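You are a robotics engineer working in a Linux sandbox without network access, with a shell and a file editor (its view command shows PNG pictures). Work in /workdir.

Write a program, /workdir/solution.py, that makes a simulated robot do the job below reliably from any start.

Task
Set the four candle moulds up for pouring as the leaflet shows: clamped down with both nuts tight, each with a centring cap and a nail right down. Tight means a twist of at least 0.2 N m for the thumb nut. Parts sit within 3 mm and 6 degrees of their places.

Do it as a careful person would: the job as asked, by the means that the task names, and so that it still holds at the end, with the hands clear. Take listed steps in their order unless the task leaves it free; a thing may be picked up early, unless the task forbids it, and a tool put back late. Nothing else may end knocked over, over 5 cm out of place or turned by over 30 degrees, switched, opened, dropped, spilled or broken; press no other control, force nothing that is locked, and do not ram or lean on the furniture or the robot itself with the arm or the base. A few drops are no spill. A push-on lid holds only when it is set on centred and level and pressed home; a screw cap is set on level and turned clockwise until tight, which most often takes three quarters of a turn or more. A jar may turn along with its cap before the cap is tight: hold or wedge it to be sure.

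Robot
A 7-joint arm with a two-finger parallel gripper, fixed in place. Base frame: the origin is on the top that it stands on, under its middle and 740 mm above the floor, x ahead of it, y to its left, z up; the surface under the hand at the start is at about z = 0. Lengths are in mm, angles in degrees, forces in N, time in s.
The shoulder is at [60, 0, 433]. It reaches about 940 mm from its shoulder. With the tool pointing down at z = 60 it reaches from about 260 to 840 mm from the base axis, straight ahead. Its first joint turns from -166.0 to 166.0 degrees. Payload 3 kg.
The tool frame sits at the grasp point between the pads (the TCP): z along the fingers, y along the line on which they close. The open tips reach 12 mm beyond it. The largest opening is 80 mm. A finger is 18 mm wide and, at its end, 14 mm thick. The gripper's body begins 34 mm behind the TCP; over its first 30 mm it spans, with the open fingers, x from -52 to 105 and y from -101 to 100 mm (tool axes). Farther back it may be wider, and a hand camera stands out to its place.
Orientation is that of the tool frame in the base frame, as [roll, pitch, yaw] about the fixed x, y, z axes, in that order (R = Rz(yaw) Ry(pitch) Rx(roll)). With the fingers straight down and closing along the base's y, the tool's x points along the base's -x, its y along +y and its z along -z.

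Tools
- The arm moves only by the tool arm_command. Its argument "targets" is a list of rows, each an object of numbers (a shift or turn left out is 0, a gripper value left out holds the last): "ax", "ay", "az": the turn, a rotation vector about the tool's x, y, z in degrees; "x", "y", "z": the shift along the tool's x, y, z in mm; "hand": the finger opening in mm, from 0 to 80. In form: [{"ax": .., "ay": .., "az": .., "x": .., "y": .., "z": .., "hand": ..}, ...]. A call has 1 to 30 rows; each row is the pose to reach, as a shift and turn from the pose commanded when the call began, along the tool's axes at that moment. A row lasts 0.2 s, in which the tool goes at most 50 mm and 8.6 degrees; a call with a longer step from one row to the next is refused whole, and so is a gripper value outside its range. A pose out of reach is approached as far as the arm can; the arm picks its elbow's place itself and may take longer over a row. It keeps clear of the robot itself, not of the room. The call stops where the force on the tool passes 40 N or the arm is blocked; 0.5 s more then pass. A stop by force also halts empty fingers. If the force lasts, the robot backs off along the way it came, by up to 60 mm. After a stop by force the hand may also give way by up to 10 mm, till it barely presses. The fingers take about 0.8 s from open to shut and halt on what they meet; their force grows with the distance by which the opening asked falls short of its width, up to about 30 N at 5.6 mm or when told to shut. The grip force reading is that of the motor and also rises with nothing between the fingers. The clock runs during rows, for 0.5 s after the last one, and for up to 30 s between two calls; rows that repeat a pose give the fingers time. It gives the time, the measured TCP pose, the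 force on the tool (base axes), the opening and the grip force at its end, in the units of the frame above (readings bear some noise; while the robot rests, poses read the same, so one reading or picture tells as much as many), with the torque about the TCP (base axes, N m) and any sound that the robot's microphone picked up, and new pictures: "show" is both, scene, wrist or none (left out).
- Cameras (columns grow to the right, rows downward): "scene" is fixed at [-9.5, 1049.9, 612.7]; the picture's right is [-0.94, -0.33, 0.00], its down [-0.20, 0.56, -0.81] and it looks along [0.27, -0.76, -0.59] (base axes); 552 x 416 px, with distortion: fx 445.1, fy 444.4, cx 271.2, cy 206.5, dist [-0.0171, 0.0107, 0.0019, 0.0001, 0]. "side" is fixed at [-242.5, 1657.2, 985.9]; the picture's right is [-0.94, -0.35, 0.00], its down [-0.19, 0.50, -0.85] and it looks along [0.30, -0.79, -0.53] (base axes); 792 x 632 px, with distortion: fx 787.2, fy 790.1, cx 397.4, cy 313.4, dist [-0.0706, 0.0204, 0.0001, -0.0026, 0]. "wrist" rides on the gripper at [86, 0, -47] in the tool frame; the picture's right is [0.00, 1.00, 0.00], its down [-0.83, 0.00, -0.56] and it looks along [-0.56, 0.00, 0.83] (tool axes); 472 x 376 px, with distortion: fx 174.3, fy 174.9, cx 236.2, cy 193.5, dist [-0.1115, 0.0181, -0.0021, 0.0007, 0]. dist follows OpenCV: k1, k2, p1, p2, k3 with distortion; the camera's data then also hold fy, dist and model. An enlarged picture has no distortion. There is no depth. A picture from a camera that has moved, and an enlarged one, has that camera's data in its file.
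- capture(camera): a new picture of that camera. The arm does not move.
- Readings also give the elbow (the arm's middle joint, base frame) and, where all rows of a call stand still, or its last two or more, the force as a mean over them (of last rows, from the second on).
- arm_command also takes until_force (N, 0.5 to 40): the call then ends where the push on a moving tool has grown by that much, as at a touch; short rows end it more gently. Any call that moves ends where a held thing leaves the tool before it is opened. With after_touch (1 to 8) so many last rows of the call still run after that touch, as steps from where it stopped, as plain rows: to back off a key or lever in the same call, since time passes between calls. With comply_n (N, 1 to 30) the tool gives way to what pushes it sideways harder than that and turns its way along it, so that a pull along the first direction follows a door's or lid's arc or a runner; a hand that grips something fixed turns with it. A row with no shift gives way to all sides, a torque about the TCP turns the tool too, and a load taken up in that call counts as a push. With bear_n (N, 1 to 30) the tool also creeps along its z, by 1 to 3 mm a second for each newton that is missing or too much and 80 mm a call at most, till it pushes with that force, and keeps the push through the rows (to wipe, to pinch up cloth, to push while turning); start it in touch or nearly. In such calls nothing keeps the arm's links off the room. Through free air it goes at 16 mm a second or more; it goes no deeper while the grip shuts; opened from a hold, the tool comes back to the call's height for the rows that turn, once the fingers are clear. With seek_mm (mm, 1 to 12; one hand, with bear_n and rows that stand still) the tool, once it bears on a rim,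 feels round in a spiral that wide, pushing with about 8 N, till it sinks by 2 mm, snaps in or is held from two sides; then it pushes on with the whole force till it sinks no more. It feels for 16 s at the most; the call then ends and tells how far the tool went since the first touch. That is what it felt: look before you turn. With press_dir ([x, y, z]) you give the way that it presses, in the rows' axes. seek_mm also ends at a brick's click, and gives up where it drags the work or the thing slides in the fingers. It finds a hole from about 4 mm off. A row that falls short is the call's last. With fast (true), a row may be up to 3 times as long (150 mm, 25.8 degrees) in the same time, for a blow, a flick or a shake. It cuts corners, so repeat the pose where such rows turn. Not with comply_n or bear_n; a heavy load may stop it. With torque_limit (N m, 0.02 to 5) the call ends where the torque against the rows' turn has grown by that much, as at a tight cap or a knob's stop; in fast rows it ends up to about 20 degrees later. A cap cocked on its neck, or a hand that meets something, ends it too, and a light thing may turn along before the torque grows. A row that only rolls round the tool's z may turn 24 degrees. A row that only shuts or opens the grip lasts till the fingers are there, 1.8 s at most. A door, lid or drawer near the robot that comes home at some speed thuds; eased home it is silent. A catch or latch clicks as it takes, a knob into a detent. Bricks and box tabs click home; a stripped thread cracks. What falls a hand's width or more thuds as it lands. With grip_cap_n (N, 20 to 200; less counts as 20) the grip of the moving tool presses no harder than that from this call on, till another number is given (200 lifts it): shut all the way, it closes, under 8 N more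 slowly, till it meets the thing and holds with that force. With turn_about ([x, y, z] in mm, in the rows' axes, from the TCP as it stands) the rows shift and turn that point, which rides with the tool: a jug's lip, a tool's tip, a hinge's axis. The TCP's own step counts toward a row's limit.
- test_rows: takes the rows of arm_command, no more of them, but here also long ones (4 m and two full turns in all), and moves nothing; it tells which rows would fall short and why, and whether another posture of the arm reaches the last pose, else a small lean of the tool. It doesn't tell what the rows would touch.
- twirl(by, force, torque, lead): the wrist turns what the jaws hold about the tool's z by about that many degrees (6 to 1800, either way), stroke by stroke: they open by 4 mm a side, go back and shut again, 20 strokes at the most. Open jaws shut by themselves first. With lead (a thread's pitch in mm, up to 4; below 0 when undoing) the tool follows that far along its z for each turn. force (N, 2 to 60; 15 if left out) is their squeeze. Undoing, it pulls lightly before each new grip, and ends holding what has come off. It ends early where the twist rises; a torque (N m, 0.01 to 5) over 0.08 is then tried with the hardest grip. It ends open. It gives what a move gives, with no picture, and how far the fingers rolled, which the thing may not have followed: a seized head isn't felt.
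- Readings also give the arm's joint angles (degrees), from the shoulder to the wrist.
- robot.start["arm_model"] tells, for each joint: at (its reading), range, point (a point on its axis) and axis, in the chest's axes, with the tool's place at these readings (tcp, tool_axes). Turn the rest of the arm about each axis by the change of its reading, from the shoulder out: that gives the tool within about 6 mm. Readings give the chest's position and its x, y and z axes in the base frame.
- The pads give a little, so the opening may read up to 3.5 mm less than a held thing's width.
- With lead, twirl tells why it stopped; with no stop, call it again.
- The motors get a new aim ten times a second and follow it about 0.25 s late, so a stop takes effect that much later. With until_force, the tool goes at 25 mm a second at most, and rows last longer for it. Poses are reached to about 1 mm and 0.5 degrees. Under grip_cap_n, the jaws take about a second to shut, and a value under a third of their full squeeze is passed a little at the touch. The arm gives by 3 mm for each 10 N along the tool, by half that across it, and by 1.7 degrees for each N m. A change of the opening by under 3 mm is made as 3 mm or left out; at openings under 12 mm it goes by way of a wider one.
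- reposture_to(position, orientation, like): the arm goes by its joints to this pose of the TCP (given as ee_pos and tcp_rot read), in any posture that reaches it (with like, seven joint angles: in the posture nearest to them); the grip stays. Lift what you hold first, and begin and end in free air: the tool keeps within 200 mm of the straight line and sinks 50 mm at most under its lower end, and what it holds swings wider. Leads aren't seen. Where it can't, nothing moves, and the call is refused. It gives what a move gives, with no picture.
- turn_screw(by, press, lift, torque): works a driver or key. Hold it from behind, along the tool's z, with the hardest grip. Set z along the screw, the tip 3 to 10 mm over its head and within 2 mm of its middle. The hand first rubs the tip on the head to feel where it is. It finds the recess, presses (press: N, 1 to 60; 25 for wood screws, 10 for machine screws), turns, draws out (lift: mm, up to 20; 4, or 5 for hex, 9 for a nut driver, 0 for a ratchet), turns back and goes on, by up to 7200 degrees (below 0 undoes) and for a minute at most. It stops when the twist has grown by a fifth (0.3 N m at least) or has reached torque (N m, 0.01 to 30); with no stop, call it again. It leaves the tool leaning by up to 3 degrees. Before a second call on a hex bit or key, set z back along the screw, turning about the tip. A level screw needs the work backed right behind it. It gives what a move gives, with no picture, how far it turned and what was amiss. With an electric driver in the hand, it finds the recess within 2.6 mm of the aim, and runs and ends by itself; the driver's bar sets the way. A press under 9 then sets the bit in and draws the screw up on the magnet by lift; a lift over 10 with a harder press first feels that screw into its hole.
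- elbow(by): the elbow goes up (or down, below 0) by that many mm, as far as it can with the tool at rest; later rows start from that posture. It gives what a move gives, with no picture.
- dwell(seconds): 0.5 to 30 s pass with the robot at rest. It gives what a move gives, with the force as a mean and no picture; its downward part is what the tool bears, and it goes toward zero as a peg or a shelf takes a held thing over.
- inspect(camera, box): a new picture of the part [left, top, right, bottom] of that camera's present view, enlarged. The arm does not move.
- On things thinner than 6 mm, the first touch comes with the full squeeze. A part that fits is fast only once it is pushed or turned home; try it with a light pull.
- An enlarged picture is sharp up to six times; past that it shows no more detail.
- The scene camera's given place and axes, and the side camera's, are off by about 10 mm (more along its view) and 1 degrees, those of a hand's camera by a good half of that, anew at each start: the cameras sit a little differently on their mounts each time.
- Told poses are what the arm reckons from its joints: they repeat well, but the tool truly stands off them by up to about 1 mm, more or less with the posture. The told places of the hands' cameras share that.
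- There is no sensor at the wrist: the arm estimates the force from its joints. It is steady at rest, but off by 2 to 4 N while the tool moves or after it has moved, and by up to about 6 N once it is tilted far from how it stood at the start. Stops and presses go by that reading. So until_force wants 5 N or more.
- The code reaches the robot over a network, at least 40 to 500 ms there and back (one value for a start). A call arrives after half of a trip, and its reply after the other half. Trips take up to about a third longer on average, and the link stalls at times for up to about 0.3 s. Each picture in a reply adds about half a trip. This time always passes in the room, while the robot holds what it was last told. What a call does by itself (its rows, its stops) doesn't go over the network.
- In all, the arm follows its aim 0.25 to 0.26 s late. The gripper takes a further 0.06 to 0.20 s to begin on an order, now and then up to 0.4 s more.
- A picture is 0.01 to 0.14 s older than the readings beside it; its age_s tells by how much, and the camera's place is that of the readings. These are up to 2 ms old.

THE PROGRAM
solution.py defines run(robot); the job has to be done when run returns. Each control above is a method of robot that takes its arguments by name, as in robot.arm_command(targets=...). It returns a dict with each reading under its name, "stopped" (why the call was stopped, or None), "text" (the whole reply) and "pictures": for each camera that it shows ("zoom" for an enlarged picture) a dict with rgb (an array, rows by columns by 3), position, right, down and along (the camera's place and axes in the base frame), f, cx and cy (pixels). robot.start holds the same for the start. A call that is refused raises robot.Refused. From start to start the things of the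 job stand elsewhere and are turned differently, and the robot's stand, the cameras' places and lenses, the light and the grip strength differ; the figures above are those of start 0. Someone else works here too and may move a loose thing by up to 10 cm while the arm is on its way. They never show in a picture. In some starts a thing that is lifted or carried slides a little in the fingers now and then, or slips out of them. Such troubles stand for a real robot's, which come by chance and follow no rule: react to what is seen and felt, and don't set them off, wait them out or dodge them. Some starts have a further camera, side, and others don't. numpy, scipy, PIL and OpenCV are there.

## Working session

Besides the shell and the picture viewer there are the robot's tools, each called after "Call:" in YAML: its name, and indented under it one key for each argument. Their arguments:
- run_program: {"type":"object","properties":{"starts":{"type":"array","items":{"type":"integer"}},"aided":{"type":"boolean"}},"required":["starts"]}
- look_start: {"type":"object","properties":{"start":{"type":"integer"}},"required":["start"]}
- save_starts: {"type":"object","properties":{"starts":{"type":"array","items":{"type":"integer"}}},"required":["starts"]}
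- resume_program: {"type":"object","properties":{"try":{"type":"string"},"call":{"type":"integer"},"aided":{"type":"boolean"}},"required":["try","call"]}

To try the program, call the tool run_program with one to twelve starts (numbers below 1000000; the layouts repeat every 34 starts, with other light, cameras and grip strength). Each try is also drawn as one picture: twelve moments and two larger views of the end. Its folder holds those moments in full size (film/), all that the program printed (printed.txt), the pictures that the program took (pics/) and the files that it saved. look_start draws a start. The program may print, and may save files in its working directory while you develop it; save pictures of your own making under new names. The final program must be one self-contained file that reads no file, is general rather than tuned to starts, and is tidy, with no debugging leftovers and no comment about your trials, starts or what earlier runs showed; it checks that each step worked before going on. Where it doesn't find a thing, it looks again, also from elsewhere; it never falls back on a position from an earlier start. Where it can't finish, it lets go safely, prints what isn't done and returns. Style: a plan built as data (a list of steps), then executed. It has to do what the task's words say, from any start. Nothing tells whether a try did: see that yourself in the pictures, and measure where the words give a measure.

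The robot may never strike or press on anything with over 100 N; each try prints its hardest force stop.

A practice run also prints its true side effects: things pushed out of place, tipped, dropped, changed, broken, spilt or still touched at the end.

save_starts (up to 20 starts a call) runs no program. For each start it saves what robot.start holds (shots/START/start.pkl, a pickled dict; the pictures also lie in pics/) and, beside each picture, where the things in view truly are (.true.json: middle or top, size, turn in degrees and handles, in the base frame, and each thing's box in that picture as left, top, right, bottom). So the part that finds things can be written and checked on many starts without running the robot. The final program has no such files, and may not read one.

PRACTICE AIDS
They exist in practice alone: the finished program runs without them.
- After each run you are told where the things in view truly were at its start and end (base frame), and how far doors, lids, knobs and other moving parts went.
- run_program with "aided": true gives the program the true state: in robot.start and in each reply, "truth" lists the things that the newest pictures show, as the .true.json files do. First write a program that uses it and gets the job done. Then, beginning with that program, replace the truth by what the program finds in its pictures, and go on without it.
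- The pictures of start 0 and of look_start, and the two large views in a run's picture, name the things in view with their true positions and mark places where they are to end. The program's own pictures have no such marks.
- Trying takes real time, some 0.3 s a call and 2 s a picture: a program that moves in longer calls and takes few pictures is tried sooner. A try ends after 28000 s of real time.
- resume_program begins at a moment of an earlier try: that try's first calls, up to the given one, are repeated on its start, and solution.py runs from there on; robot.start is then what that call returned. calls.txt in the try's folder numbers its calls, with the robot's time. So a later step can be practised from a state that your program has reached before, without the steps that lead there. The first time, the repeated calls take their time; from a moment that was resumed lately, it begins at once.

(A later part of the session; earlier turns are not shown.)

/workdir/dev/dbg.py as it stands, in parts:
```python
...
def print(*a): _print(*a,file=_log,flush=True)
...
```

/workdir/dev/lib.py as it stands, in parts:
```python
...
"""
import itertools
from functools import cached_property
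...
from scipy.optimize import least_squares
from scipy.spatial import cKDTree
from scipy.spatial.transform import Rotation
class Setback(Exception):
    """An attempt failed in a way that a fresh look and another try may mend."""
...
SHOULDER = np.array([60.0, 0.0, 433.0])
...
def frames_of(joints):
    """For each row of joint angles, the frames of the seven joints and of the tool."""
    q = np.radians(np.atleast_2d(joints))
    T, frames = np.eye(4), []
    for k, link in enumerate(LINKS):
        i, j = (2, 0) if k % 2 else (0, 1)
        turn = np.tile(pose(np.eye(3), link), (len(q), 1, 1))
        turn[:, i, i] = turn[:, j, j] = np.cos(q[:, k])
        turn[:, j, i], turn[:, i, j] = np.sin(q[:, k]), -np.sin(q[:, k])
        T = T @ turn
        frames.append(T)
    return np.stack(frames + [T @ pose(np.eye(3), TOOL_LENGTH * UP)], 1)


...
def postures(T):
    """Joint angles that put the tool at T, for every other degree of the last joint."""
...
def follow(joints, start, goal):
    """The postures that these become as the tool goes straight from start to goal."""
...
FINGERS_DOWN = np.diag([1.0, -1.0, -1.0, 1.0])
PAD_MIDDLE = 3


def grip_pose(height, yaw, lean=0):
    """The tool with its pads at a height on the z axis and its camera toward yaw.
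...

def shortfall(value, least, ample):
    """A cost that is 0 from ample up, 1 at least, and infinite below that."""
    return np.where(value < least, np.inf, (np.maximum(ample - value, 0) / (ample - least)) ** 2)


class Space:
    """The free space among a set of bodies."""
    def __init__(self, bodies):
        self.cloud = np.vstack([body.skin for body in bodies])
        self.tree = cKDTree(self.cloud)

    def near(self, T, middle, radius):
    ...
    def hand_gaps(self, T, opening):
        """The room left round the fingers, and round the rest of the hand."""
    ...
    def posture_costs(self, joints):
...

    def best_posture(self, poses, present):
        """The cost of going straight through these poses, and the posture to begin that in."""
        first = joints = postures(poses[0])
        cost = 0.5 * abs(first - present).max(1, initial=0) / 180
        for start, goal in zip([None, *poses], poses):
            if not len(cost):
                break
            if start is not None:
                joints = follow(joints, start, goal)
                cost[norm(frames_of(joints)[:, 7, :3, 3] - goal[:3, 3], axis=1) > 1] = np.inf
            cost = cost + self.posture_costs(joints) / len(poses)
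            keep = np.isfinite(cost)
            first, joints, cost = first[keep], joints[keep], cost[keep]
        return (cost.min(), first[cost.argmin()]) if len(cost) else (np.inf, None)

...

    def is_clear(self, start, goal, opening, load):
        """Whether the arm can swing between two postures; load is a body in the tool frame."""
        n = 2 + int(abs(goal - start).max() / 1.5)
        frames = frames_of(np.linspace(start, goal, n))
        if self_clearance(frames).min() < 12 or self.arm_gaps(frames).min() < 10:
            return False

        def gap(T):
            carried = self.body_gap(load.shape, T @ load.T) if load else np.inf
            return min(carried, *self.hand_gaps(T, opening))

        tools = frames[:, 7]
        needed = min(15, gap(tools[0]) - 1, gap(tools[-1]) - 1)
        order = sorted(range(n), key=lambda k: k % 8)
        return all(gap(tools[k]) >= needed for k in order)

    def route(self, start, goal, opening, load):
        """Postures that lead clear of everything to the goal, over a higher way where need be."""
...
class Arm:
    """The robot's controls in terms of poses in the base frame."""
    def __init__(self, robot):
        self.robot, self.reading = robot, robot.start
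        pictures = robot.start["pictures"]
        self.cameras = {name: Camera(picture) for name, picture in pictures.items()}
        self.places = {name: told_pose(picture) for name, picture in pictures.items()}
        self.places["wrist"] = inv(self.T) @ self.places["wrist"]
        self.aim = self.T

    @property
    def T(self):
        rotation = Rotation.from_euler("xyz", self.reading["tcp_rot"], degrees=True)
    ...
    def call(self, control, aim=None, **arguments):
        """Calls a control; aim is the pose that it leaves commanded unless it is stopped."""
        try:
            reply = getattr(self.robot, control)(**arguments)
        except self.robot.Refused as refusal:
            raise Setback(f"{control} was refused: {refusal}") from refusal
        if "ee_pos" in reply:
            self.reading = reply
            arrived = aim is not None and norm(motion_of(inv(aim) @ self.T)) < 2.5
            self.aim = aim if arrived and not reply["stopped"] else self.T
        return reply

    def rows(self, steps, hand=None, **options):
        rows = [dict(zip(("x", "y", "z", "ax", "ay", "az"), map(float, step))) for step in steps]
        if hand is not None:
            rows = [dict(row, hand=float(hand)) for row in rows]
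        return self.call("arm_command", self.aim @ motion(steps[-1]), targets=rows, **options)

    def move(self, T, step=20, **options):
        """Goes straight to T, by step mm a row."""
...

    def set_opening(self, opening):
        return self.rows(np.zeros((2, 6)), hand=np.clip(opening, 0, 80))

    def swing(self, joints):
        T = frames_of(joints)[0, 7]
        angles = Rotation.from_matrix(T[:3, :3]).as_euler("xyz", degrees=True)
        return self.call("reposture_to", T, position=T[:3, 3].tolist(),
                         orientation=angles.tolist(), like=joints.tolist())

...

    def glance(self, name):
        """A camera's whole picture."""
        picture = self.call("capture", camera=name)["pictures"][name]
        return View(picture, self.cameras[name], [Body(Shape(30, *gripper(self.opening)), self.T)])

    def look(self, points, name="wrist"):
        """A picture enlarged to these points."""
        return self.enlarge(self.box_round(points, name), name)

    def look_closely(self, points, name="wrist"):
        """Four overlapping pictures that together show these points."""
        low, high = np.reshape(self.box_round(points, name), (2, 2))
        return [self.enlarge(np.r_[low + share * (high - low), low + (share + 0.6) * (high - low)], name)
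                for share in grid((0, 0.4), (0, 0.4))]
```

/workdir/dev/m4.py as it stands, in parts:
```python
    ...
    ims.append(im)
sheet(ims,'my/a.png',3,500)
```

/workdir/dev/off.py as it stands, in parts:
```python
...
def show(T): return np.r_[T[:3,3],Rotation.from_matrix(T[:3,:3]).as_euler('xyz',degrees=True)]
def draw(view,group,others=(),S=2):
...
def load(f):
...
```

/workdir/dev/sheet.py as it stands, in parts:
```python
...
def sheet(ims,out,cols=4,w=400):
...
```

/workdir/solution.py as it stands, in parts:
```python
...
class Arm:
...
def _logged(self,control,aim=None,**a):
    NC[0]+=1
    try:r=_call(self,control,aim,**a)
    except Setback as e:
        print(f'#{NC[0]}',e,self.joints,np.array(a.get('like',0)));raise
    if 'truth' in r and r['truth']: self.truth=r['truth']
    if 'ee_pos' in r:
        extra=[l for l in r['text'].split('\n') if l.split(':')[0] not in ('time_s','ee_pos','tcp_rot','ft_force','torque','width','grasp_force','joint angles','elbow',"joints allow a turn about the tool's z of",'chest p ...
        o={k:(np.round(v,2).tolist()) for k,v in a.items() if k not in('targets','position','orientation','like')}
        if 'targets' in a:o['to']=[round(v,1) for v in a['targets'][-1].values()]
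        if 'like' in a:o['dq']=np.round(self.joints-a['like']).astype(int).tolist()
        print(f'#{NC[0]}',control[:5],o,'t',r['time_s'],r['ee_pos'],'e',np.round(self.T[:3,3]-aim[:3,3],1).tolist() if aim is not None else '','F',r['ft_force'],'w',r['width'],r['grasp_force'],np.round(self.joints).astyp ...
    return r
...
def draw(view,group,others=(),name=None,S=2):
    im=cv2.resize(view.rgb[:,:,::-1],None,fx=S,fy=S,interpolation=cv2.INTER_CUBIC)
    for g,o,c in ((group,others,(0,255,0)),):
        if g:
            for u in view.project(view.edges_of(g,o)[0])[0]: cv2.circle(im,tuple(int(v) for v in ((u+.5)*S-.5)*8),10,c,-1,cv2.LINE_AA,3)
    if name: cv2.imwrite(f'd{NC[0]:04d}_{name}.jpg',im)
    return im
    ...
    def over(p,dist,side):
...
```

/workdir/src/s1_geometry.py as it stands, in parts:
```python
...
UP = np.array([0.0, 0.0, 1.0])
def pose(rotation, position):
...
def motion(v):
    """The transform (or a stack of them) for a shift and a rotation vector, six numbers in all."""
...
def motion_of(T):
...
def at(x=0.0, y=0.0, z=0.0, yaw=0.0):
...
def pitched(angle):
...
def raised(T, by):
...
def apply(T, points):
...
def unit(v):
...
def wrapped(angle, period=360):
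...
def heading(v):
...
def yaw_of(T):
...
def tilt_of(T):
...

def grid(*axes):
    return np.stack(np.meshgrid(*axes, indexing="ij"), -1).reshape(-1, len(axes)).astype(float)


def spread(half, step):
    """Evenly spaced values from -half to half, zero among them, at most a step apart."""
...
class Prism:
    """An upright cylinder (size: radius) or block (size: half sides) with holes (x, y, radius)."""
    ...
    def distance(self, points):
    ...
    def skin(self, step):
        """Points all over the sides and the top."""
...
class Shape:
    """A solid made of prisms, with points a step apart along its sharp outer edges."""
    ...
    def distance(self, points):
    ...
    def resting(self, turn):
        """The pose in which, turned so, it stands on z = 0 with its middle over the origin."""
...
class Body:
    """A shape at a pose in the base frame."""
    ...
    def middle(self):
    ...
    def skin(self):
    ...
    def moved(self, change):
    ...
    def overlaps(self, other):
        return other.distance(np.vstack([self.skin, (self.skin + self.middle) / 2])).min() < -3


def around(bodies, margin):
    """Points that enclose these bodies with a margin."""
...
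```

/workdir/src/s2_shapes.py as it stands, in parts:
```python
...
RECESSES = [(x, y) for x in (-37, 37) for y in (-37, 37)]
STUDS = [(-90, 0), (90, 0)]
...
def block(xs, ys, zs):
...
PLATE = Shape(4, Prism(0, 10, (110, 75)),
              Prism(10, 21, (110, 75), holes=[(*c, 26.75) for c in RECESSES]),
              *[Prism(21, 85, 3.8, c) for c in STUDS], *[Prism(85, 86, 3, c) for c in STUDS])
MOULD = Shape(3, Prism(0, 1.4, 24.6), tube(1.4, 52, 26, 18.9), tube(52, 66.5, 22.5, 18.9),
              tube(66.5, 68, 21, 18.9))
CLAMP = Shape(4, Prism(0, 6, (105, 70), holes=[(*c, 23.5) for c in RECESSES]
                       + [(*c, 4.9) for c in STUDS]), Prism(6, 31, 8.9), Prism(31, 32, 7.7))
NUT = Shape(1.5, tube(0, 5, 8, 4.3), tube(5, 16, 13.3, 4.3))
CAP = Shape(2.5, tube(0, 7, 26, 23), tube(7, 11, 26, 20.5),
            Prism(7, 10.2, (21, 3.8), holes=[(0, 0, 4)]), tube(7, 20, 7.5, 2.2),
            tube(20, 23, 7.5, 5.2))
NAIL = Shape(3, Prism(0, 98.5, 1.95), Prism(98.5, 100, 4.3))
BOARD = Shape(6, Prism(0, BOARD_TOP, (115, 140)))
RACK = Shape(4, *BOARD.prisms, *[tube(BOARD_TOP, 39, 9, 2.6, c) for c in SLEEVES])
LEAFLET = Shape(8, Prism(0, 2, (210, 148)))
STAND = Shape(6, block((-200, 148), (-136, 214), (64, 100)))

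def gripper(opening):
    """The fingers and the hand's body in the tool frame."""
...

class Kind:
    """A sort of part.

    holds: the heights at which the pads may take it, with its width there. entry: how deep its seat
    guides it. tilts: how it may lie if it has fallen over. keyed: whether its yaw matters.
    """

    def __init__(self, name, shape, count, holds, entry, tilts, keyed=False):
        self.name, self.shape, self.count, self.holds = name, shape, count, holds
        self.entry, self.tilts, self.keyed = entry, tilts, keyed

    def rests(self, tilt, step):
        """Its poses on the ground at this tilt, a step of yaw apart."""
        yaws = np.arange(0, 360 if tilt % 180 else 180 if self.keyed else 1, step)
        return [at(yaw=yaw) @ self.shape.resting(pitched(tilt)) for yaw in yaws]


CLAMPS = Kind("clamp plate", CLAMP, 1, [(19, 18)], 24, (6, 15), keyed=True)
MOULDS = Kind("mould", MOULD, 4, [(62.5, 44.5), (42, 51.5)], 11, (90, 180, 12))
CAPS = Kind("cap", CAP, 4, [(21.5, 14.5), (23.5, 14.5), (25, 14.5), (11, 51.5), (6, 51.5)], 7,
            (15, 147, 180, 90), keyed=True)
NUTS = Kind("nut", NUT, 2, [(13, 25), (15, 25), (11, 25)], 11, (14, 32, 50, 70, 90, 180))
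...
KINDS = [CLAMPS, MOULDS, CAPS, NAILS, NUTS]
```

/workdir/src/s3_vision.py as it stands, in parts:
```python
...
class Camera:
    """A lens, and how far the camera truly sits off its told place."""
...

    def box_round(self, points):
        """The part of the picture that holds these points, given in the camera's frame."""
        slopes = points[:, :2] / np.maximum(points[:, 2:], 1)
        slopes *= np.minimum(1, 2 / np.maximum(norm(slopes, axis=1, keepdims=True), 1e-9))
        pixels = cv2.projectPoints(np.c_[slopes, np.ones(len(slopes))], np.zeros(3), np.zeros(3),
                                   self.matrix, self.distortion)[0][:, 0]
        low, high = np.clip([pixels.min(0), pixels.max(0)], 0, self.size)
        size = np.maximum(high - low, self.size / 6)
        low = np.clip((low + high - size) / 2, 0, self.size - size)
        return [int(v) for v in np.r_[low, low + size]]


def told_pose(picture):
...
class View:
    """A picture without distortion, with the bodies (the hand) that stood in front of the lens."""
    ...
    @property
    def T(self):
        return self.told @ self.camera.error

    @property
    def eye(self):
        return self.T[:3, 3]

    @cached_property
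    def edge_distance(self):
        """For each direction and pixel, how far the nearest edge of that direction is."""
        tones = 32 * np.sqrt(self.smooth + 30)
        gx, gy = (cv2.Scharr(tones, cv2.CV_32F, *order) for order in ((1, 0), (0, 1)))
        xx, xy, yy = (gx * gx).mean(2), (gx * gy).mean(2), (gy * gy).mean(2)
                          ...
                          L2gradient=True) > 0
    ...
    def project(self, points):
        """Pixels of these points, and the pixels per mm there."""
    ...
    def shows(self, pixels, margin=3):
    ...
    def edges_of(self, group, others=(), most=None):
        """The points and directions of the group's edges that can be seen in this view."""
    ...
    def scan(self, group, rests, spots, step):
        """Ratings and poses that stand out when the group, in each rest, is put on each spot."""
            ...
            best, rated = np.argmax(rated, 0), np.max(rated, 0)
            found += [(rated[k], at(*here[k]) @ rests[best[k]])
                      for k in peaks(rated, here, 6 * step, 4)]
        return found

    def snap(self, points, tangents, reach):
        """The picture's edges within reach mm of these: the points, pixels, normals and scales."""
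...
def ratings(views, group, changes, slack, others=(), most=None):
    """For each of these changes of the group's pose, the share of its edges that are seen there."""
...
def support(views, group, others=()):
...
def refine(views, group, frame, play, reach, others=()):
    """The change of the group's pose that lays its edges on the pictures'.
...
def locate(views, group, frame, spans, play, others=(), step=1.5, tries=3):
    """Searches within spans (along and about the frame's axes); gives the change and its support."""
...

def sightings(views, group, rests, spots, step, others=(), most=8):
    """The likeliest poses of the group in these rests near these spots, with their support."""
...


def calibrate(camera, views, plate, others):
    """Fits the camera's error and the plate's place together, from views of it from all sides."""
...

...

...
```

```bash
cd /workdir; cat > dev/t2.py <<'E'
from off import *
def fit(views,make,x,others,reaches=(6,4,3,2,1,.5)):
    x=np.array(x,float)
    for reach in reaches:
        b,S=make(x);M=[]
        for v in views:
            p,t=v.edges_of([b],others)
            if len(p):M.append((v,v.snap(p,t,reach)))
        Si=inv(S)
        def f(y):
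            A=make(y,False)[1]@Si
            return np.concatenate([((v.project(apply(A,p))[0]-u)*n).sum(1)/(.3+.3*reach*s) for v,(p,u,n,s) in M])
        x=least_squares(f,x,loss='cauchy',max_nfev=15).x
    return x,support(views,[make(x)[0]],others)
def board(x,full=True):
    T=at(x[0],x[1],0,x[2]);return full and Body(Shape(5,Prism(0,9,(x[3],x[4]))),T),T@np.diag([x[3],x[4],1,1])
def leaf(x,full=True):
    T=at(x[0],x[1],0,x[2])@pitched(x[5])@at(-x[3]);return full and Body(Shape(5,Prism(-.5,0,(x[3],x[4]))),T),T@np.diag([x[3],x[4],1,1])
def stand(x,full=True):
    T=at(x[0],x[1],x[2]);return full and Body(Shape(5,Prism(-36,0,(174,x[3]))),T),T@np.diag([1,x[3],1,1])
ims=[]
for s in (27,21,6,20):
  d=load(f'runs/010_start{s}/survey.pkl');p=Body(PLATE,d['plate']);cam=d['close'][0].camera
  calibrate(cam,d['close']+d['rackv']+d['boardv'],p,[]);print(s,motion_of(cam.error),show(p.T))
  raw=pickle.load(open(f'runs/010_start{s}/survey.pkl','rb'));raw['error']=cam.error;raw['plate']=p.T;pickle.dump(raw,open(f'my/survey{s}.pkl','wb'))
  for n in ('rack','board'):
    print(' ',n,*fit(d[n+'v']+d['wide'],board,[*d[n][:2,3],yaw_of(d[n]),117,140],[p,Body(STAND,I)]))
  print('  stand',*fit(d['wide']+d['boardv'],stand,[-26,39,100,175],[]))
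  near=p.T[:3,3]+grid(spread(450,8),spread(450,8),[0])
  f=sightings(d['wide'],[Body(LEAFLET,I)],[at(yaw=y)@LEAFLET.resting(pitched(68)@at(yaw=90)) for y in range(0,360,4)],near,8)
  print('  leaf',[(round(float(a),2),show(T)) for a,T in f[:2]])
  R=d['rack']@at(335,160,0,-90);x,sup=fit(d['wide']+d['boardv']+d['rackv'],leaf,[*R[:2,3],yaw_of(R),148,210,66],[],(25,20,15,10,8,6,4,2,1));print('  leaf',x,sup)
  ims+=[draw(v,[leaf(x)[0]]) for v in d['wide'][:2]]
  sv=d['scene'];sv.camera.error=inv(sv.told)@p.T@inv(d['rough'])@sv.told;ims.append(draw(sv,[leaf(x)[0],p,Body(STAND,I),Body(RACK,d['rack'])]))
sheet(ims[:6],'my/a.png',3,480)
E
python3 dev/t2.py
```

```text
27 [-3.37  4.99 -2.25 -0.55  0.68  0.27] [262.34 264.22   0.     0.     0.    98.14]
  rack [317.5  520.42 -90.   114.54 136.28] 0.7798667982264339
  board [321.09  -0.23  89.95 114.44 139.69] 0.6741556911801276
  stand [-26.42  43.7  102.13 172.54] 0.5588522233317365
  leaf [(0.38, array([716.61, 147.7 , 137.23,  67.33,   1.94,  19.39])), (0.25, array([383.61, -40.21, 136.78,  68.03,  -0.85,  26.15]))]
  leaf [ 486.43  216.07 -179.8   144.98  182.25   69.4 ] 0.43376117805110254
21 [-8.08  2.2  -7.2  -0.15  0.27  0.16] [256.95 261.01   0.     0.     0.    90.62]
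  rack [323.36 533.54 -88.83 114.5  139.3 ] 0.7991070931873908
  board [323.51 533.63  91.18 114.55 139.27] 0.8010937417615159
  stand [-26.69  43.34 101.66 172.64] 0.6396766132080594
  leaf [(0.85, array([551.18, 259.01, 136.42,  63.77,   0.4 , -89.87])), (0.32, array([362.79, -46.94, 136.59,  68.2 ,   1.68,  31.59]))]
  leaf [ 488.18  217.71 -180.19  144.22  182.99   69.83] 0.545758505760676
6 [ 1.   -0.03 10.36  0.35  0.02 -0.06] [238.09 244.87   0.     0.     0.    88.58]
  rack [318.95 519.7  -90.   114.29 139.12] 0.8271989482539684
  board [318.97 516.1   89.46 113.32 139.37] 0.6500331110923531
  stand [-27.61  42.99 102.91 172.72] 0.6306746176953189
  leaf [(0.62, array([-166.  ,  404.64,  138.46,   69.03,    0.07,   89.94])), (0.55, array([-165.42,  349.23,  138.35,   69.49,   -0.  ,   89.86]))]
  leaf [481.16 175.29 178.62 146.47 211.31  62.02] 0.44843238425206733
20 [ 4.42 -3.87 -2.11  0.14 -0.   -0.32] [394.82 -15.71   0.     0.     0.    50.68]
  rack [ 596.96  136.48 -134.46  114.74  139.55] 0.8010052644151068
  board [597.17 136.42  45.53 114.73 139.46] 0.8010876576440779
  stand [-33.    39.79  95.1  178.8 ] 0.5479931946864208
  leaf [(0.58, array([ 299.69,  384.91,  135.4 ,   69.16,    0.4 , -135.25])), (0.55, array([ 231.96,  311.13,  136.19,   68.85,   -0.44, -133.51]))]
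  leaf [ 491.53 -199.12  134.06  149.29  181.3    81.38] 0.42711989040538195/workdir/dev/lib.py:464: RuntimeWarning: divide by zero encountered in divide
  column, row = (np.clip(a / depth + 0.5, 0, int(n) - 1).astype(np.int32)
```

View /workdir/my/a.png

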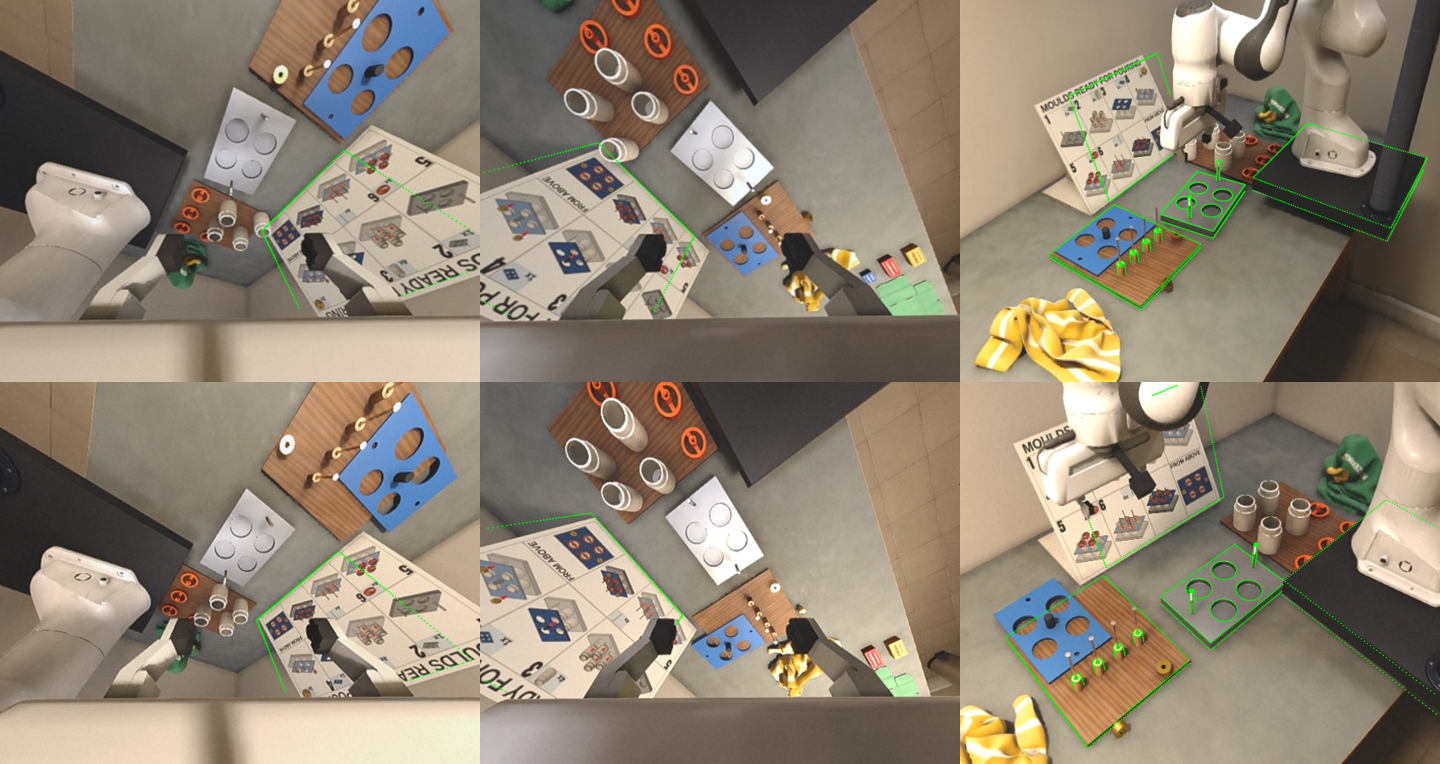

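```bash
cd /workdir; python3 - <<'E'
s=open('dev/t2.py').read()
s=s[:s.index('ims=[]')]+'''
for s in (27,21,6,20):
  d=load(f'my/survey{s}.pkl');p=Body(PLATE,d['plate'])
  R=d['rack']@at(260 if s!=21 else 274,165,0,-90);x,sup=fit(d['wide']+d['boardv']+d['rackv'],leaf,[*R[:2,3],yaw_of(R),148,210,65],[],(12,10,8,6,4,2,1));print('  leaf',x,sup,show(inv(d['rack'])@at(x[0],x[1])))
'''
open('dev/t3.py','w').write(s)
E
python3 dev/t3.py
cat > dev/t_leaf.py <<'E'
from off import *
for k in map(int,sys.argv[1:]):
    s=pickle.load(open(f'shots/{k}/start.pkl','rb'));t=json.load(open(f'shots/{k}/pics/000_scene.true.json'))['things']
    p=[x for x in t if x['name']=='cooling plate'][0];N=[x for x in t if x['name']=='long nail'];c=np.mean([n['centre'] for n in N],0)
    rack=at(c[0],c[1],0,N[0]['yaw'])@at(y=46)
    pic=s['pictures']['scene'];v=View(pic,Camera(pic));P=at(*p['centre'][:2],0,p['yaw'])
    ch,sup=locate([v],[Body(PLATE,P)],P,[45,45,0,0,0,2],[8,8,15,1,1,4],step=5,tries=1);v.camera.error=inv(v.told)@inv(ch)@v.told
    near=P[:3,3]+grid(spread(480,8),spread(480,8),[0]);t0=time.time()
    f=sightings([v],[Body(LEAFLET,I)],[at(yaw=y)@LEAFLET.resting(pitched(65)@at(yaw=90)) for y in range(0,360,4)],near,8,most=4)
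    print(k,*['%.2f %s'%(a,show(inv(rack)@T)[[0,1,5]].round().astype(int)) for a,T in f[:2]],'%.0fs'%(time.time()-t0),flush=True)
E
export OMP_NUM_THREADS=1 OPENBLAS_NUM_THREADS=1; (python3 dev/t_leaf.py $(seq 0 16) > my/o1.txt 2>&1 & python3 dev/t_leaf.py $(seq 17 33) > my/o2.txt 2>&1; wait); paste my/o1.txt my/o2.txt
```

```text
  leaf [ 486.28  260.56 -179.89  147.94  210.25   62.15] 0.8256402385070107 [262.65 165.5    0.41   0.     0.    89.51]
  leaf [ 485.92  259.02 -179.67  148.55  211.55   60.94] 0.8679168255807188 [277.94 155.9    0.48   0.     0.    89.01]
  leaf [481.89 243.63 179.18 151.36 211.54  60.34] 0.8876085025117262 [273.69 162.74   1.04   0.     0.    90.76]
  leaf [ 522.53 -167.13  134.44  148.41  204.34   61.31] 0.8191051316582423 [268.87 158.42   0.16   0.     0.   134.59]
0 0.88 [357 227  -1] 0.60 [438 112  40] 3s	17 0.42 [  91   74 -179] 0.42 [127  69 179] 3s
1 0.81 [270 249   1] 0.47 [243 216   6] 3s	18 0.57 [246 240   1] 0.48 [583  11  92] 3s
2 0.76 [262 235   0] 0.72 [ 172 -193 -180] 3s	19 0.69 [254 233   0] 0.39 [ -75 -180 -180] 3s
3 0.83 [257 258   1] 0.55 [236 222   4] 3s	20 0.74 [ -92 -366    0] 0.71 [ -24 -366    0] 3s
4 0.83 [ -55 -365   -2] 0.82 [   8 -367   -1] 3s	21 0.66 [277 240  -1] 0.43 [276 108 178] 3s
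5 0.77 [271 232  -1] 0.58 [383 229   0] 3s	22 0.87 [259 247   0] 0.57 [583 344  41] 3s
6 0.59 [ 736  113 -162] 0.57 [257 222   6] 3s	23 0.60 [261 234   1] 0.40 [377 -60 177] 3s
7 0.68 [625 310  36] 0.58 [558 262  36] 3s	24 0.63 [538 302  41] 0.62 [258 237   2] 3s
8 0.63 [ 195  -59 -178] 0.56 [  33  -65 -178] 3s	25 0.63 [260 232  -1] 0.40 [577 -29  86] 3s
9 0.53 [259 237   5] 0.36 [362 -46 177] 3s	26 0.76 [264 240   0] 0.67 [ 104 -201  178] 3s
10 0.60 [ 102   94 -176] 0.58 [ 144   94 -176] 3s	27 0.81 [265 249   0] 0.59 [378 245  -1] 3s
11 0.63 [279 251   0] 0.50 [677 273  10] 3s	28 0.67 [235 235   1] 0.52 [221 213   2] 3s
12 0.61 [251 250   3] 0.36 [ 368  -39 -174] 3s	29 0.70 [265 247   1] 0.52 [380 247   1] 3s
13 0.70 [261 253   1] 0.46 [368 244   4] 3s	30 0.78 [285 240   0] 0.52 [262 205   3] 3s
14 0.79 [264 243   1] 0.63 [374 245   0] 3s	31 0.57 [245 238   3] 0.56 [307 109  42] 3s
15 0.52 [110 161  69] 0.48 [ -54 -207 -180] 3s	32 0.65 [267 244   2] 0.42 [ 596 -138 -162] 2s
16 0.83 [259 239  -1] 0.54 [  90 -198 -179] 3s	33 0.72 [229 232   1] 0.68 [341 236   0] 3s
```

```bash
cd /workdir; python3 - <<'E'
s=open('src/s2_shapes.py').read()
a=s.index('    def rests(self');b=s.index('CLAMPS =')
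s=s[:a]+'''    def rests(self, tilts):
        """Its poses on the ground at these tilts, turned every way."""
        step = np.degrees(4.5 / self.shape.radius)
        return [at(yaw=yaw) @ self.shape.resting(pitched(tilt)) for tilt in tilts
                for yaw in np.arange(0, 360 if tilt % 180 else 180 if self.keyed else 1, step)]


'''+s[b:]
s=s.replace('(-136, 214), (64, 100)','(-136, 216), (64, 100)')
open('src/s2_shapes.py','w').write(s)
s=open('src/s1_geometry.py').read()
s=s.replace('/ 2])).min() < -3','/ 2])).min() < -2')
s+='''

def footings(bodies, centre, half, step):
    """Spots in a square round the centre where a thing may lie: on the bench or on a flat body."""
    def clearance(points):
        return np.min([body.distance(points) for body in bodies] + [points[:, 2]], 0)

    levels = {round(body.T[2, 3] + prism.z1) for body in bodies if tilt_of(body.T) < 3
              for prism in body.shape.prisms if not prism.round and min(prism.size) > 20}
    spots = grid(centre[0] + spread(half, step), centre[1] + spread(half, step), [0, *levels])
    return spots[(clearance(spots - UP) < 0) & (clearance(spots + 2 * UP) > 0)]
'''
open('src/s1_geometry.py','w').write(s)
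s=open('src/s3_vision.py').read()
s=s.replace('''np.clip(a / depth + 0.5, 0, int(n) - 1).astype(np.int32)
''','''np.int32(np.clip(a / np.maximum(depth, 1) + 0.5, 0, int(n) - 1))
''')
open('src/s3_vision.py','w').write(s)
E
python3 dev/build.py dev/dbg.py dev/x5.py
cat > dev/t4.py <<'E'
from off import *
for s in map(int,sys.argv[1:]):
  d=load(f'my/survey{s}.pkl');B=[Body(STAND,I),Body(PLATE,d['plate'])]
  t=json.load(open(f'shots/{s}/pics/000_scene.true.json'))['things']
  near=B[1].T[:3,3]+grid(spread(450,6),spread(450,6),[0])
  for n,sh,ys in (('rack',RACK,360),('board',BOARD,180)):
        f=sightings(d['wide'],[Body(sh,I)],[at(yaw=y) for y in range(0,ys,4)],near,6,B)
        f=[(a,T) for a,T in f if not any(Body(sh,T).overlaps(o) for o in B)];print(s,n,*['%.2f %s'%(a,show(T)[[0,1,5]].round(1)) for a,T in f[:2]]);B.append(Body(sh,f[0][1]))
  V=d['rackv']+d['boardv']
  for kind in KINDS:
    if s!=27 and kind in(MOULDS,CAPS):continue
    sp=footings(B,B[3 if kind in(MOULDS,CAPS) else 2].T[:3,3],200,3);n=0
    for tilts in ([0],kind.tilts):
        if n>=kind.count:break
        t0=time.time();f=sightings(V,[Body(kind.shape,I)],kind.rests(tilts),sp,3,B,most=kind.count+5);o=[]
        for a,T in f[:kind.count+2]:
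            b=Body(kind.shape,T);e,x=min(((norm(b.middle-x['centre']),x['tilt']) for x in t if kind.name in x['name']))
            o.append('%.2f/%.1f'%(a,e)+('(%d:%d)'%(tilt_of(T),x) if x or tilt_of(T)>1 else ''))
            if a>.55 and e<4:B.append(b);n+=1
        print('  ',kind.name,*o,'%.0fs'%(time.time()-t0),flush=True)
E
export OMP_NUM_THREADS=1 OPENBLAS_NUM_THREADS=1; (python3 dev/t4.py 27 21 > my/o1.txt 2>&1 & python3 dev/t4.py 6 20 > my/o2.txt 2>&1; wait); cat my/o1.txt my/o2.txt
```

```text
27 rack 0.66 [321.6 521.1 -90. ] 0.49 [318.5 527.4 -87.3]
27 board 0.64 [320.5   0.5  90. ] 0.55 [601.1 217.9  -0.2]
   clamp plate 0.89/1.1 0.43/73.6 0.41/74.5 25s
   mould 0.87/1.3 0.82/1.3 0.82/1.2 0.82/1.2 0.24/82.5 0.16/77.9 3s
   cap 0.87/1.6 0.82/1.4 0.80/1.4 0.78/1.6 0.42/81.1 0.42/96.2 7s
   nail 0.83/0.9(0:1) 0.77/1.0(0:1) 0.76/1.1(0:1) 0.35/8.4(0:1) 0.24/16.7(0:1) 0.22/20.7(0:1) 2s
   nail 0.47/146.9(84:1) 0.41/126.3(73:1) 0.38/188.7(86:1) 0.33/186.2(90:1) 0.29/186.5(90:1) 0.27/174.1(73:1) 34s
   nut 0.84/0.8 0.44/155.4(0:48) 0.42/2.4(0:48) 0.27/214.1 2s
   nut 0.79/1.2(48:48) 0.75/1.9(13:0) 0.43/67.6(84:48) 0.37/220.3(48:0) 26s
21 rack 0.68 [324.4 534.2 -89. ] 0.60 [33.2 39.3  0.5]
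21 board 0.69 [287.9  -6.3  89.9] 0.59 [33.2 40.6  0.5]
   clamp plate 0.85/1.1 0.38/73.1 0.31/73.4 35s
   nail 0.81/1.4(0:1) 0.80/1.3(0:1) 0.80/1.1(0:1) 0.73/1.0(0:1) 0.30/10.8(0:1) 0.29/29.8(0:1) 2s
   nut 0.87/0.7 0.42/127.1(0:90) 0.29/5.0(0:90) 0.24/284.0(0:90) 2s
   nut 0.64/3.7(27:0) 0.56/4.6(89:90) 0.43/37.8(82:0) 0.34/254.7(50:0) 42s
6 rack 0.66 [319.4 520.3 -90. ] 0.47 [318.4  -0.7  90.2]
6 board 0.71 [318.5  -0.6  90.1] 0.54 [595.8 205.1  -1. ]
   clamp plate 0.92/1.4 0.38/74.2 0.38/73.9 38s
   nail 0.80/1.3(0:1) 0.79/0.9(0:1) 0.76/1.2(0:1) 0.31/18.5(0:1) 0.22/17.9(0:1) 0.19/23.3(0:1) 2s
   nail 0.56/189.7(89:1) 0.47/144.8(85:1) 0.46/104.6(84:1) 0.39/177.9(87:1) 0.35/184.8(90:1) 0.34/185.9(89:1) 59s
   nut 0.57/2.8(0:14) 0.51/112.4(0:90) 0.31/6.7(0:90) 0.24/239.4(0:14) 2s
   nut 0.87/1.2(13:14) 0.58/5.9(90:90) 0.24/42.8(53:14) 0.21/77.7(53:14) 44s
20 rack 0.65 [ 598.2  135.8 -134.5] 0.43 [ 220.5 -212.  -140. ]
20 board 0.63 [ 220.1 -211.8   39.8] 0.41 [ 557.4 -292.   131.3]
   clamp plate 0.90/1.5 0.41/72.5 0.40/75.6 47s
   nail 0.79/1.4(0:1) 0.77/1.6(0:1) 0.70/1.3(0:1) 0.37/8.9(0:1) 0.30/11.1(0:1) 0.29/23.1(0:1) 2s
   nail 0.66/65.3(84:1) 0.48/145.1(87:1) 0.44/187.3(85:1) 0.41/178.2(88:1) 0.40/178.6(88:1) 0.36/178.9(88:1) 63s
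   nut 0.81/1.5 0.36/8.2(0:90) 0.27/249.5 0.23/137.6(0:90) 2s
   nut 0.88/1.6(1:0) 0.82/3.3(10:0) 0.70/1.5(90:90) 0.37/230.6(68:0) 48s
```

```bash
cd /workdir; cat > dev/t5.py <<'E'
from off import *
ims=[]
def crop(v,b,S=5,r=32):
    u=v.project(b.middle)[0];im=cv2.copyMakeBorder(draw(v,[b],(),S),*[r*S]*4,0);x,y=(u*S).astype(int);return im[y:y+2*r*S,x:x+2*r*S]
for s in (6,21,20):
  d=load(f'my/survey{s}.pkl');t=json.load(open(f'shots/{s}/pics/000_scene.true.json'))['things']
  c=np.array([x['centre'] for x in t if x['tilt']>80][0]);V=[v for v in d['rackv'] if v.shows(v.project(c)[0],10)]
  f=sightings(V,[Body(NUT,I)],NUTS.rests([90]),c*[1,1,0]+grid(spread(12,3),spread(12,3),[0]),3)
  b=Body(NUT,f[0][1]);print(f[0][0],b.middle-c,show(b.T),len(V));ims+=[crop(V[0],b),crop(V[-1],b)]
sheet(ims,'my/a.png',6,260)
E
python3 dev/t5.py
```

```text
0.7365208618312482 [-0.8  -0.59 -0.29] [ 173.16  604.2    12.64    0.6    89.51 -173.74] 3
0.7060472046272696 [ 0.43  0.25 -0.55] [175.43 590.4   12.45 164.44  90.   -14.51] 4
0.7054561122011361 [ 0.49  1.19 -0.78] [429.05 181.44  12.24 179.46  89.89 -46.49] 2
```

View /workdir/my/a.png

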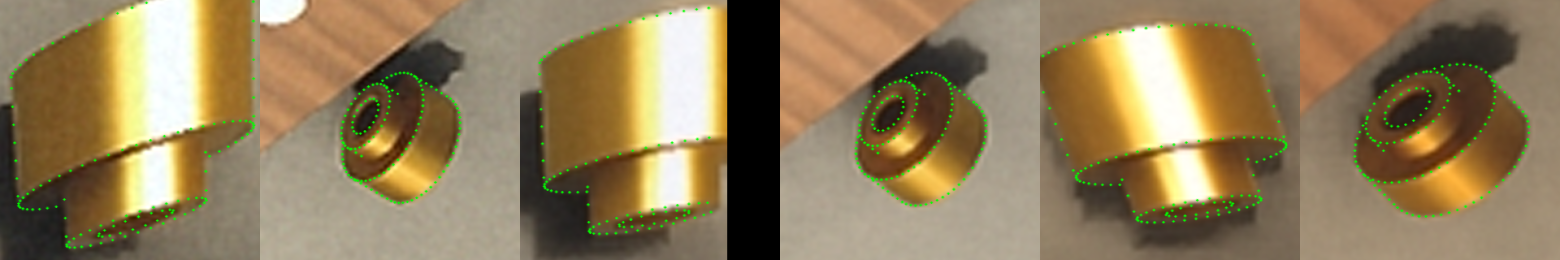

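```bash
cd /workdir; python3 - <<'E'
s=open('src/s2_shapes.py').read()
a=s.index('class Kind:')
s=s[:a]+'''class Kind(NamedTuple):
    """A sort of part."""

    name: str
    shape: Shape
    number: int
    holds: list  # Where the pads may take it: height, width, and how much higher they may sit.
    entry: float  # How deep its seat guides it.
    tilts: tuple  # How it may lie when it has fallen over.
    keyed: bool = False  # Whether it has a long axis to be lined up.
    drops: tuple = (0,)  # How far above its seat it may be let go.

    def rests(self, tilts, step):
        """Its poses on the ground at these tilts, turned so that its rim goes round by steps."""
        step = np.degrees(1.5 * step / self.shape.radius)
        return [at(yaw=yaw) @ self.shape.resting(pitched(tilt)) for tilt in tilts
                for yaw in np.arange(0, 360 if tilt % 180 else 180 if self.keyed else 1, step)]


CLAMPS = Kind("clamp plate", CLAMP, 1, [(19, 18, 4)], 24, (6, 15), keyed=True)
MOULDS = Kind("mould", MOULD, 4, [(62.5, 44.5, 3), (42, 51.5, 1)], 11, (90, 180, 12))
CAPS = Kind("cap", CAP, 4, [(21.5, 14.5, 4.5), (6, 51.5, 8)], 7, (15, 147, 180, 90), keyed=True)
NUTS = Kind("nut", NUT, 2, [(12.5, 25, 6)], 11, (14, 32, 50, 70, 90, 180))
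NAILS = Kind("nail", NAIL, 4, [(86.5, 3.7, 1), (83, 3.7, 11)], 80, (89, 84, 75), drops=(6, 10, 14))
KINDS = [CLAMPS, MOULDS, CAPS, NAILS, NUTS]


class Part(Body):
    def __init__(self, kind, T):
        super().__init__(kind.shape, T)
        self.kind = kind
'''
open('src/s2_shapes.py','w').write(s)
s=open('src/s0_head.py').read().replace('cached_property\n','cached_property\nfrom typing import NamedTuple\n');open('src/s0_head.py','w').write(s)

s=open('src/s1_geometry.py').read()
a=s.index('def footings')
s=s[:a]+'''def clearance(bodies, points):
    """How far each point is from these bodies and from the bench."""
    return np.min([body.distance(points) for body in bodies] + [points[:, 2]], 0)


def square(centre, half, step, levels=(0,)):
    return grid(centre[0] + spread(half, step), centre[1] + spread(half, step), levels)


def footings(bodies, centre, half, step):
    """Spots in a square round the centre where a thing may lie: on the bench or on a flat body."""
    levels = {round(body.T[2, 3] + prism.z1) for body in bodies if tilt_of(body.T) < 3
              for prism in body.shape.prisms if not prism.round and min(prism.size) > 20}
    spots = square(centre, half, step, [0, *levels])
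    return spots[(clearance(bodies, spots - UP) < 0) & (clearance(bodies, spots + 2 * UP) > 0)]
'''
s=s.replace('''def grid(*axes):''','''def flattened(T, z=0):
    return at(*T[:2, 3], z, yaw_of(T))


def grid(*axes):''')
open('src/s1_geometry.py','w').write(s)

s=open('src/s3_vision.py').read()
s=s.replace('''            found += [(rated[k], at(*here[k]) @ rests[best[k]])
                      for k in peaks(rated, here, 6 * step, 4)]''','''            places = np.c_[here / step, 4 * np.array(rests)[best, :3, 2]]
            found += [(rated[k], at(*here[k]) @ rests[best[k]]) for k in peaks(rated, places, 4, 8)]''')
a=s.index('def sightings');b=s.index('def calibrate')
s=s[:a]+'''def sightings(views, group, rests, spots, step, others=(), most=8, rise=1):
    """The likeliest poses of the group in these rests near these spots, best supported first.

    rise tells how far its height is likely to be off.
    """
    found = [hit for view in views for hit in view.scan(group, rests, spots, step)]
    middles = np.reshape([apply(T, group[0].shape.middle) for _, T in found], (-1, 3))
    axes = np.reshape([T[:3, 2] for _, T in found], (-1, 3))
    turn = min(np.degrees(step / group[0].shape.radius), 8)
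    results = []
    for k in peaks([rating for rating, _ in found], np.c_[middles / step, 4 * axes], 3, most):
        T = found[k][1]
        tip = turn * (1 < tilt_of(T) < 179)
        change, share = locate(views, [body.moved(T) for body in group], at(*middles[k]),
                               [step, step, step * (tip > 0), 0, 0, turn],
                               [step, step, rise + tip / 2, tip, tip, turn], others, step / 2, 1)
        results.append((share, change @ T))
    return sorted(results, key=lambda result: -result[0])


'''+s[b:]
open('src/s3_vision.py','w').write(s)

s=open('src/s5_planning.py').read()
s=s.replace('''def shortfall(''','''def lean_of(T):
    return 180 - tilt_of(T)


def grasps(part, bodies):
    """The ways to take a part among these bodies, as (cost, tool pose, width), easiest first."""
    near = [body for body in bodies if body.distance(part.skin).min() < 30] + [part]
    downhill = heading(part.T[2, :2]) if tilt_of(part.T) > 5 else 0
    found = []
    for rank, (height, width, leeway) in enumerate(part.kind.holds):
        pads = np.vstack([piece.skin(4) for piece in gripper(width + 4.5)[0:6:3]])
        rises = np.arange(0, leeway, 0.5)
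        for yaw, lean, side in itertools.product(range(0, 360, 15), LEANS, (-1, 1)):
            T = part.T @ grip_pose(height, downhill + yaw, side * lean)
            if lean_of(T) < 68 and abs(T[2, 1]) < 0.27 and (lean % 180 or side > 0):
                points = apply(T, pads) + rises[:, None, None] * UP
                free = clearance(near, points.reshape(-1, 3)).reshape(len(rises), -1).min(1) > 1.1
                if free.any():
                    found.append((rank + lean_cost(T), raised(T, rises[free.argmax()]), width))
    return sorted(found, key=lambda grasp: grasp[0])


def lean_cost(T):
    return lean_of(T) / 40 + (lean_of(T) / 60) ** 2


def shortfall(''')
s=s.replace('PAD_MIDDLE = 3\n','PAD_MIDDLE = 3\nLEANS = (0, 15, 25, 35, 45, 55, 65, 80, 100, 120, 135, 155, 180)\n')
a=s.index('    def best_posture');b=s.index('    def is_clear')
s=s[:a]+'''    def ways_through(self, poses):
        """The postures from which the tool can go straight through these poses, and their costs."""
        first = joints = postures(poses[0])
        cost = np.zeros(len(first))
        for start, goal in zip([None, *poses], poses):
            if not len(cost):
                break
            if start is not None:
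                joints = follow(joints, start, goal)
                cost[norm(frames_of(joints)[:, 7, :3, 3] - goal[:3, 3], axis=1) > 1] = np.inf
            cost = cost + self.posture_costs(joints) / len(poses)
            keep = np.isfinite(cost)
            first, joints, cost = first[keep], joints[keep], cost[keep]
        return first, cost

    def hand_cost(self, poses, opening):
        fingers, hand = np.transpose([self.hand_gaps(T, opening) for T in poses])
        return (1.5 * shortfall(fingers, 0.5, 5) + 2 * shortfall(hand, 4, 18)).max()

    def recall(self, method, poses, *arguments):
        """What a method gives for these poses, worked out once for all that are nearly the same."""
        rounded = np.rint(np.array(poses)[:, :3] * [12, 12, 12, 0.7]).astype(int)
        key = method.__name__, rounded.tobytes(), arguments
        if key not in self.known:
            self.known[key] = method(poses, *arguments)
        return self.known[key]

    def cheapest(self, options, opening, present, bound=np.inf):
        """The best of these (cost, poses, label) options, as (total cost, posture, label)."""
        best = (bound, None, None)
        for cost, poses, label in sorted(options, key=lambda option: option[0]):
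            if cost < best[0]:
                cost += self.recall(self.hand_cost, poses, opening)
            if cost < best[0]:
                first, costs = self.recall(self.ways_through, poses)
                costs = cost + costs + 0.5 * abs(first - present).max(1, initial=0) / 180
                if costs.min(initial=np.inf) < best[0]:
                    best = (costs.min(), first[costs.argmin()], label)
        return best

'''+s[b:]
s=s.replace("        self.tree = cKDTree(self.cloud)\n","        self.tree, self.known = cKDTree(self.cloud), {}\n")
open('src/s5_planning.py','w').write(s)

s=open('src/s6_arm.py').read()
s=s.replace('''        self.aim = self.T

''','''        self.aim = self.T
        self.load, self.load_width = None, 0  # The held part, posed in the tool frame.

''',1)
s=s.replace('''else self.T
        return reply
''','''else self.T
            if self.load and self.opening < self.load_width / 2:
                name, self.load = self.load.kind.name, None
                raise Setback(f"the {name} has left the fingers")
        return reply
''')
a=s.index('    def set_opening');b=s.index('    def box_round')
s=s[:a]+'''    def feel(self, T, force, step=5):
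        """Goes slowly toward T; tells whether something was met on the way."""
        return bool(self.move(T, step, until_force=force)["stopped"])

    def lift(self, by):
        if self.move(raised(self.T, by))["stopped"]:
            raise Setback("the hand was stopped on its way up")

    def set_opening(self, opening):
        if abs(opening - self.opening) > 1.5:
            self.rows(np.zeros((2, 6)), hand=np.clip(opening, 0, 80))

    def swing(self, joints, splits=2):
        """Goes by the joints to this posture, in shorter stretches if the whole is refused."""
        T = frames_of(joints)[0, 7]
        angles = Rotation.from_matrix(T[:3, :3]).as_euler("xyz", degrees=True)
        try:
            reply = self.call("reposture_to", T, position=T[:3, 3].tolist(),
                              orientation=angles.tolist(), like=joints.tolist())
        except Refusal:
            if not splits:
                raise
            for stage in ((self.joints + joints) / 2, joints):
                self.swing(stage, splits - 1)
        else:
            if reply["stopped"] or norm(self.T[:3, 3] - T[:3, 3]) > 15:
                raise Setback(f"the arm fell short: {reply['stopped']}")

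    def screens(self):
        hand = Body(Shape(30, *gripper(self.opening)), self.T)
        return [hand, self.load.moved(self.T)] if self.load else [hand]

'''+s[b:]
a=s.index('    def box_round')
s=s[:a]+'''    def glance(self, name):
        """A camera's whole picture."""
        picture = self.call("capture", camera=name)["pictures"][name]
        return View(picture, self.cameras[name], self.screens())

    def enlarge(self, box):
        picture = self.call("inspect", camera="wrist", box=[int(v) for v in box])["pictures"]["zoom"]
        return View(picture, self.camera, self.screens())

    def box_round(self, points):
        return self.camera.box_round(apply(inv(self.T @ self.mount @ self.camera.error), points))

    def look(self, points):
        """The wrist camera's picture, enlarged to these points."""
        return self.enlarge(self.box_round(points))

    def look_closely(self, points):
        """Four overlapping pictures that together show these points."""
        low, high = np.reshape(self.box_round(points), (2, 2))
        corners = low + grid((0, 0.4), (0, 0.4)) * (high - low)
        return [self.enlarge(np.r_[corner, corner + 0.6 * (high - low)]) for corner in corners]
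'''
s=s.replace('''        self.places = {name: told_pose(picture) for name, picture in pictures.items()}
        self.places["wrist"] = inv(self.T) @ self.places["wrist"]
''','''        self.camera, self.mount = self.cameras["wrist"], inv(self.T) @ told_pose(pictures["wrist"])
''')
s=s.replace('raise Setback(f"{control} was refused','raise Refusal(f"{control} was refused')
open('src/s6_arm.py','w').write(s)
s=open('src/s0_head.py').read()+'''

class Refusal(Setback):
    """The robot would not take a call."""
''';open('src/s0_head.py','w').write(s)
E
cat > src/s7_bench.py <<'E'
# --------------------------------------------------------------------------------------- the bench

LIKELY, CERTAIN = 0.5, 0.68  # Shares of a thing's edges that have to be seen where it is thought.
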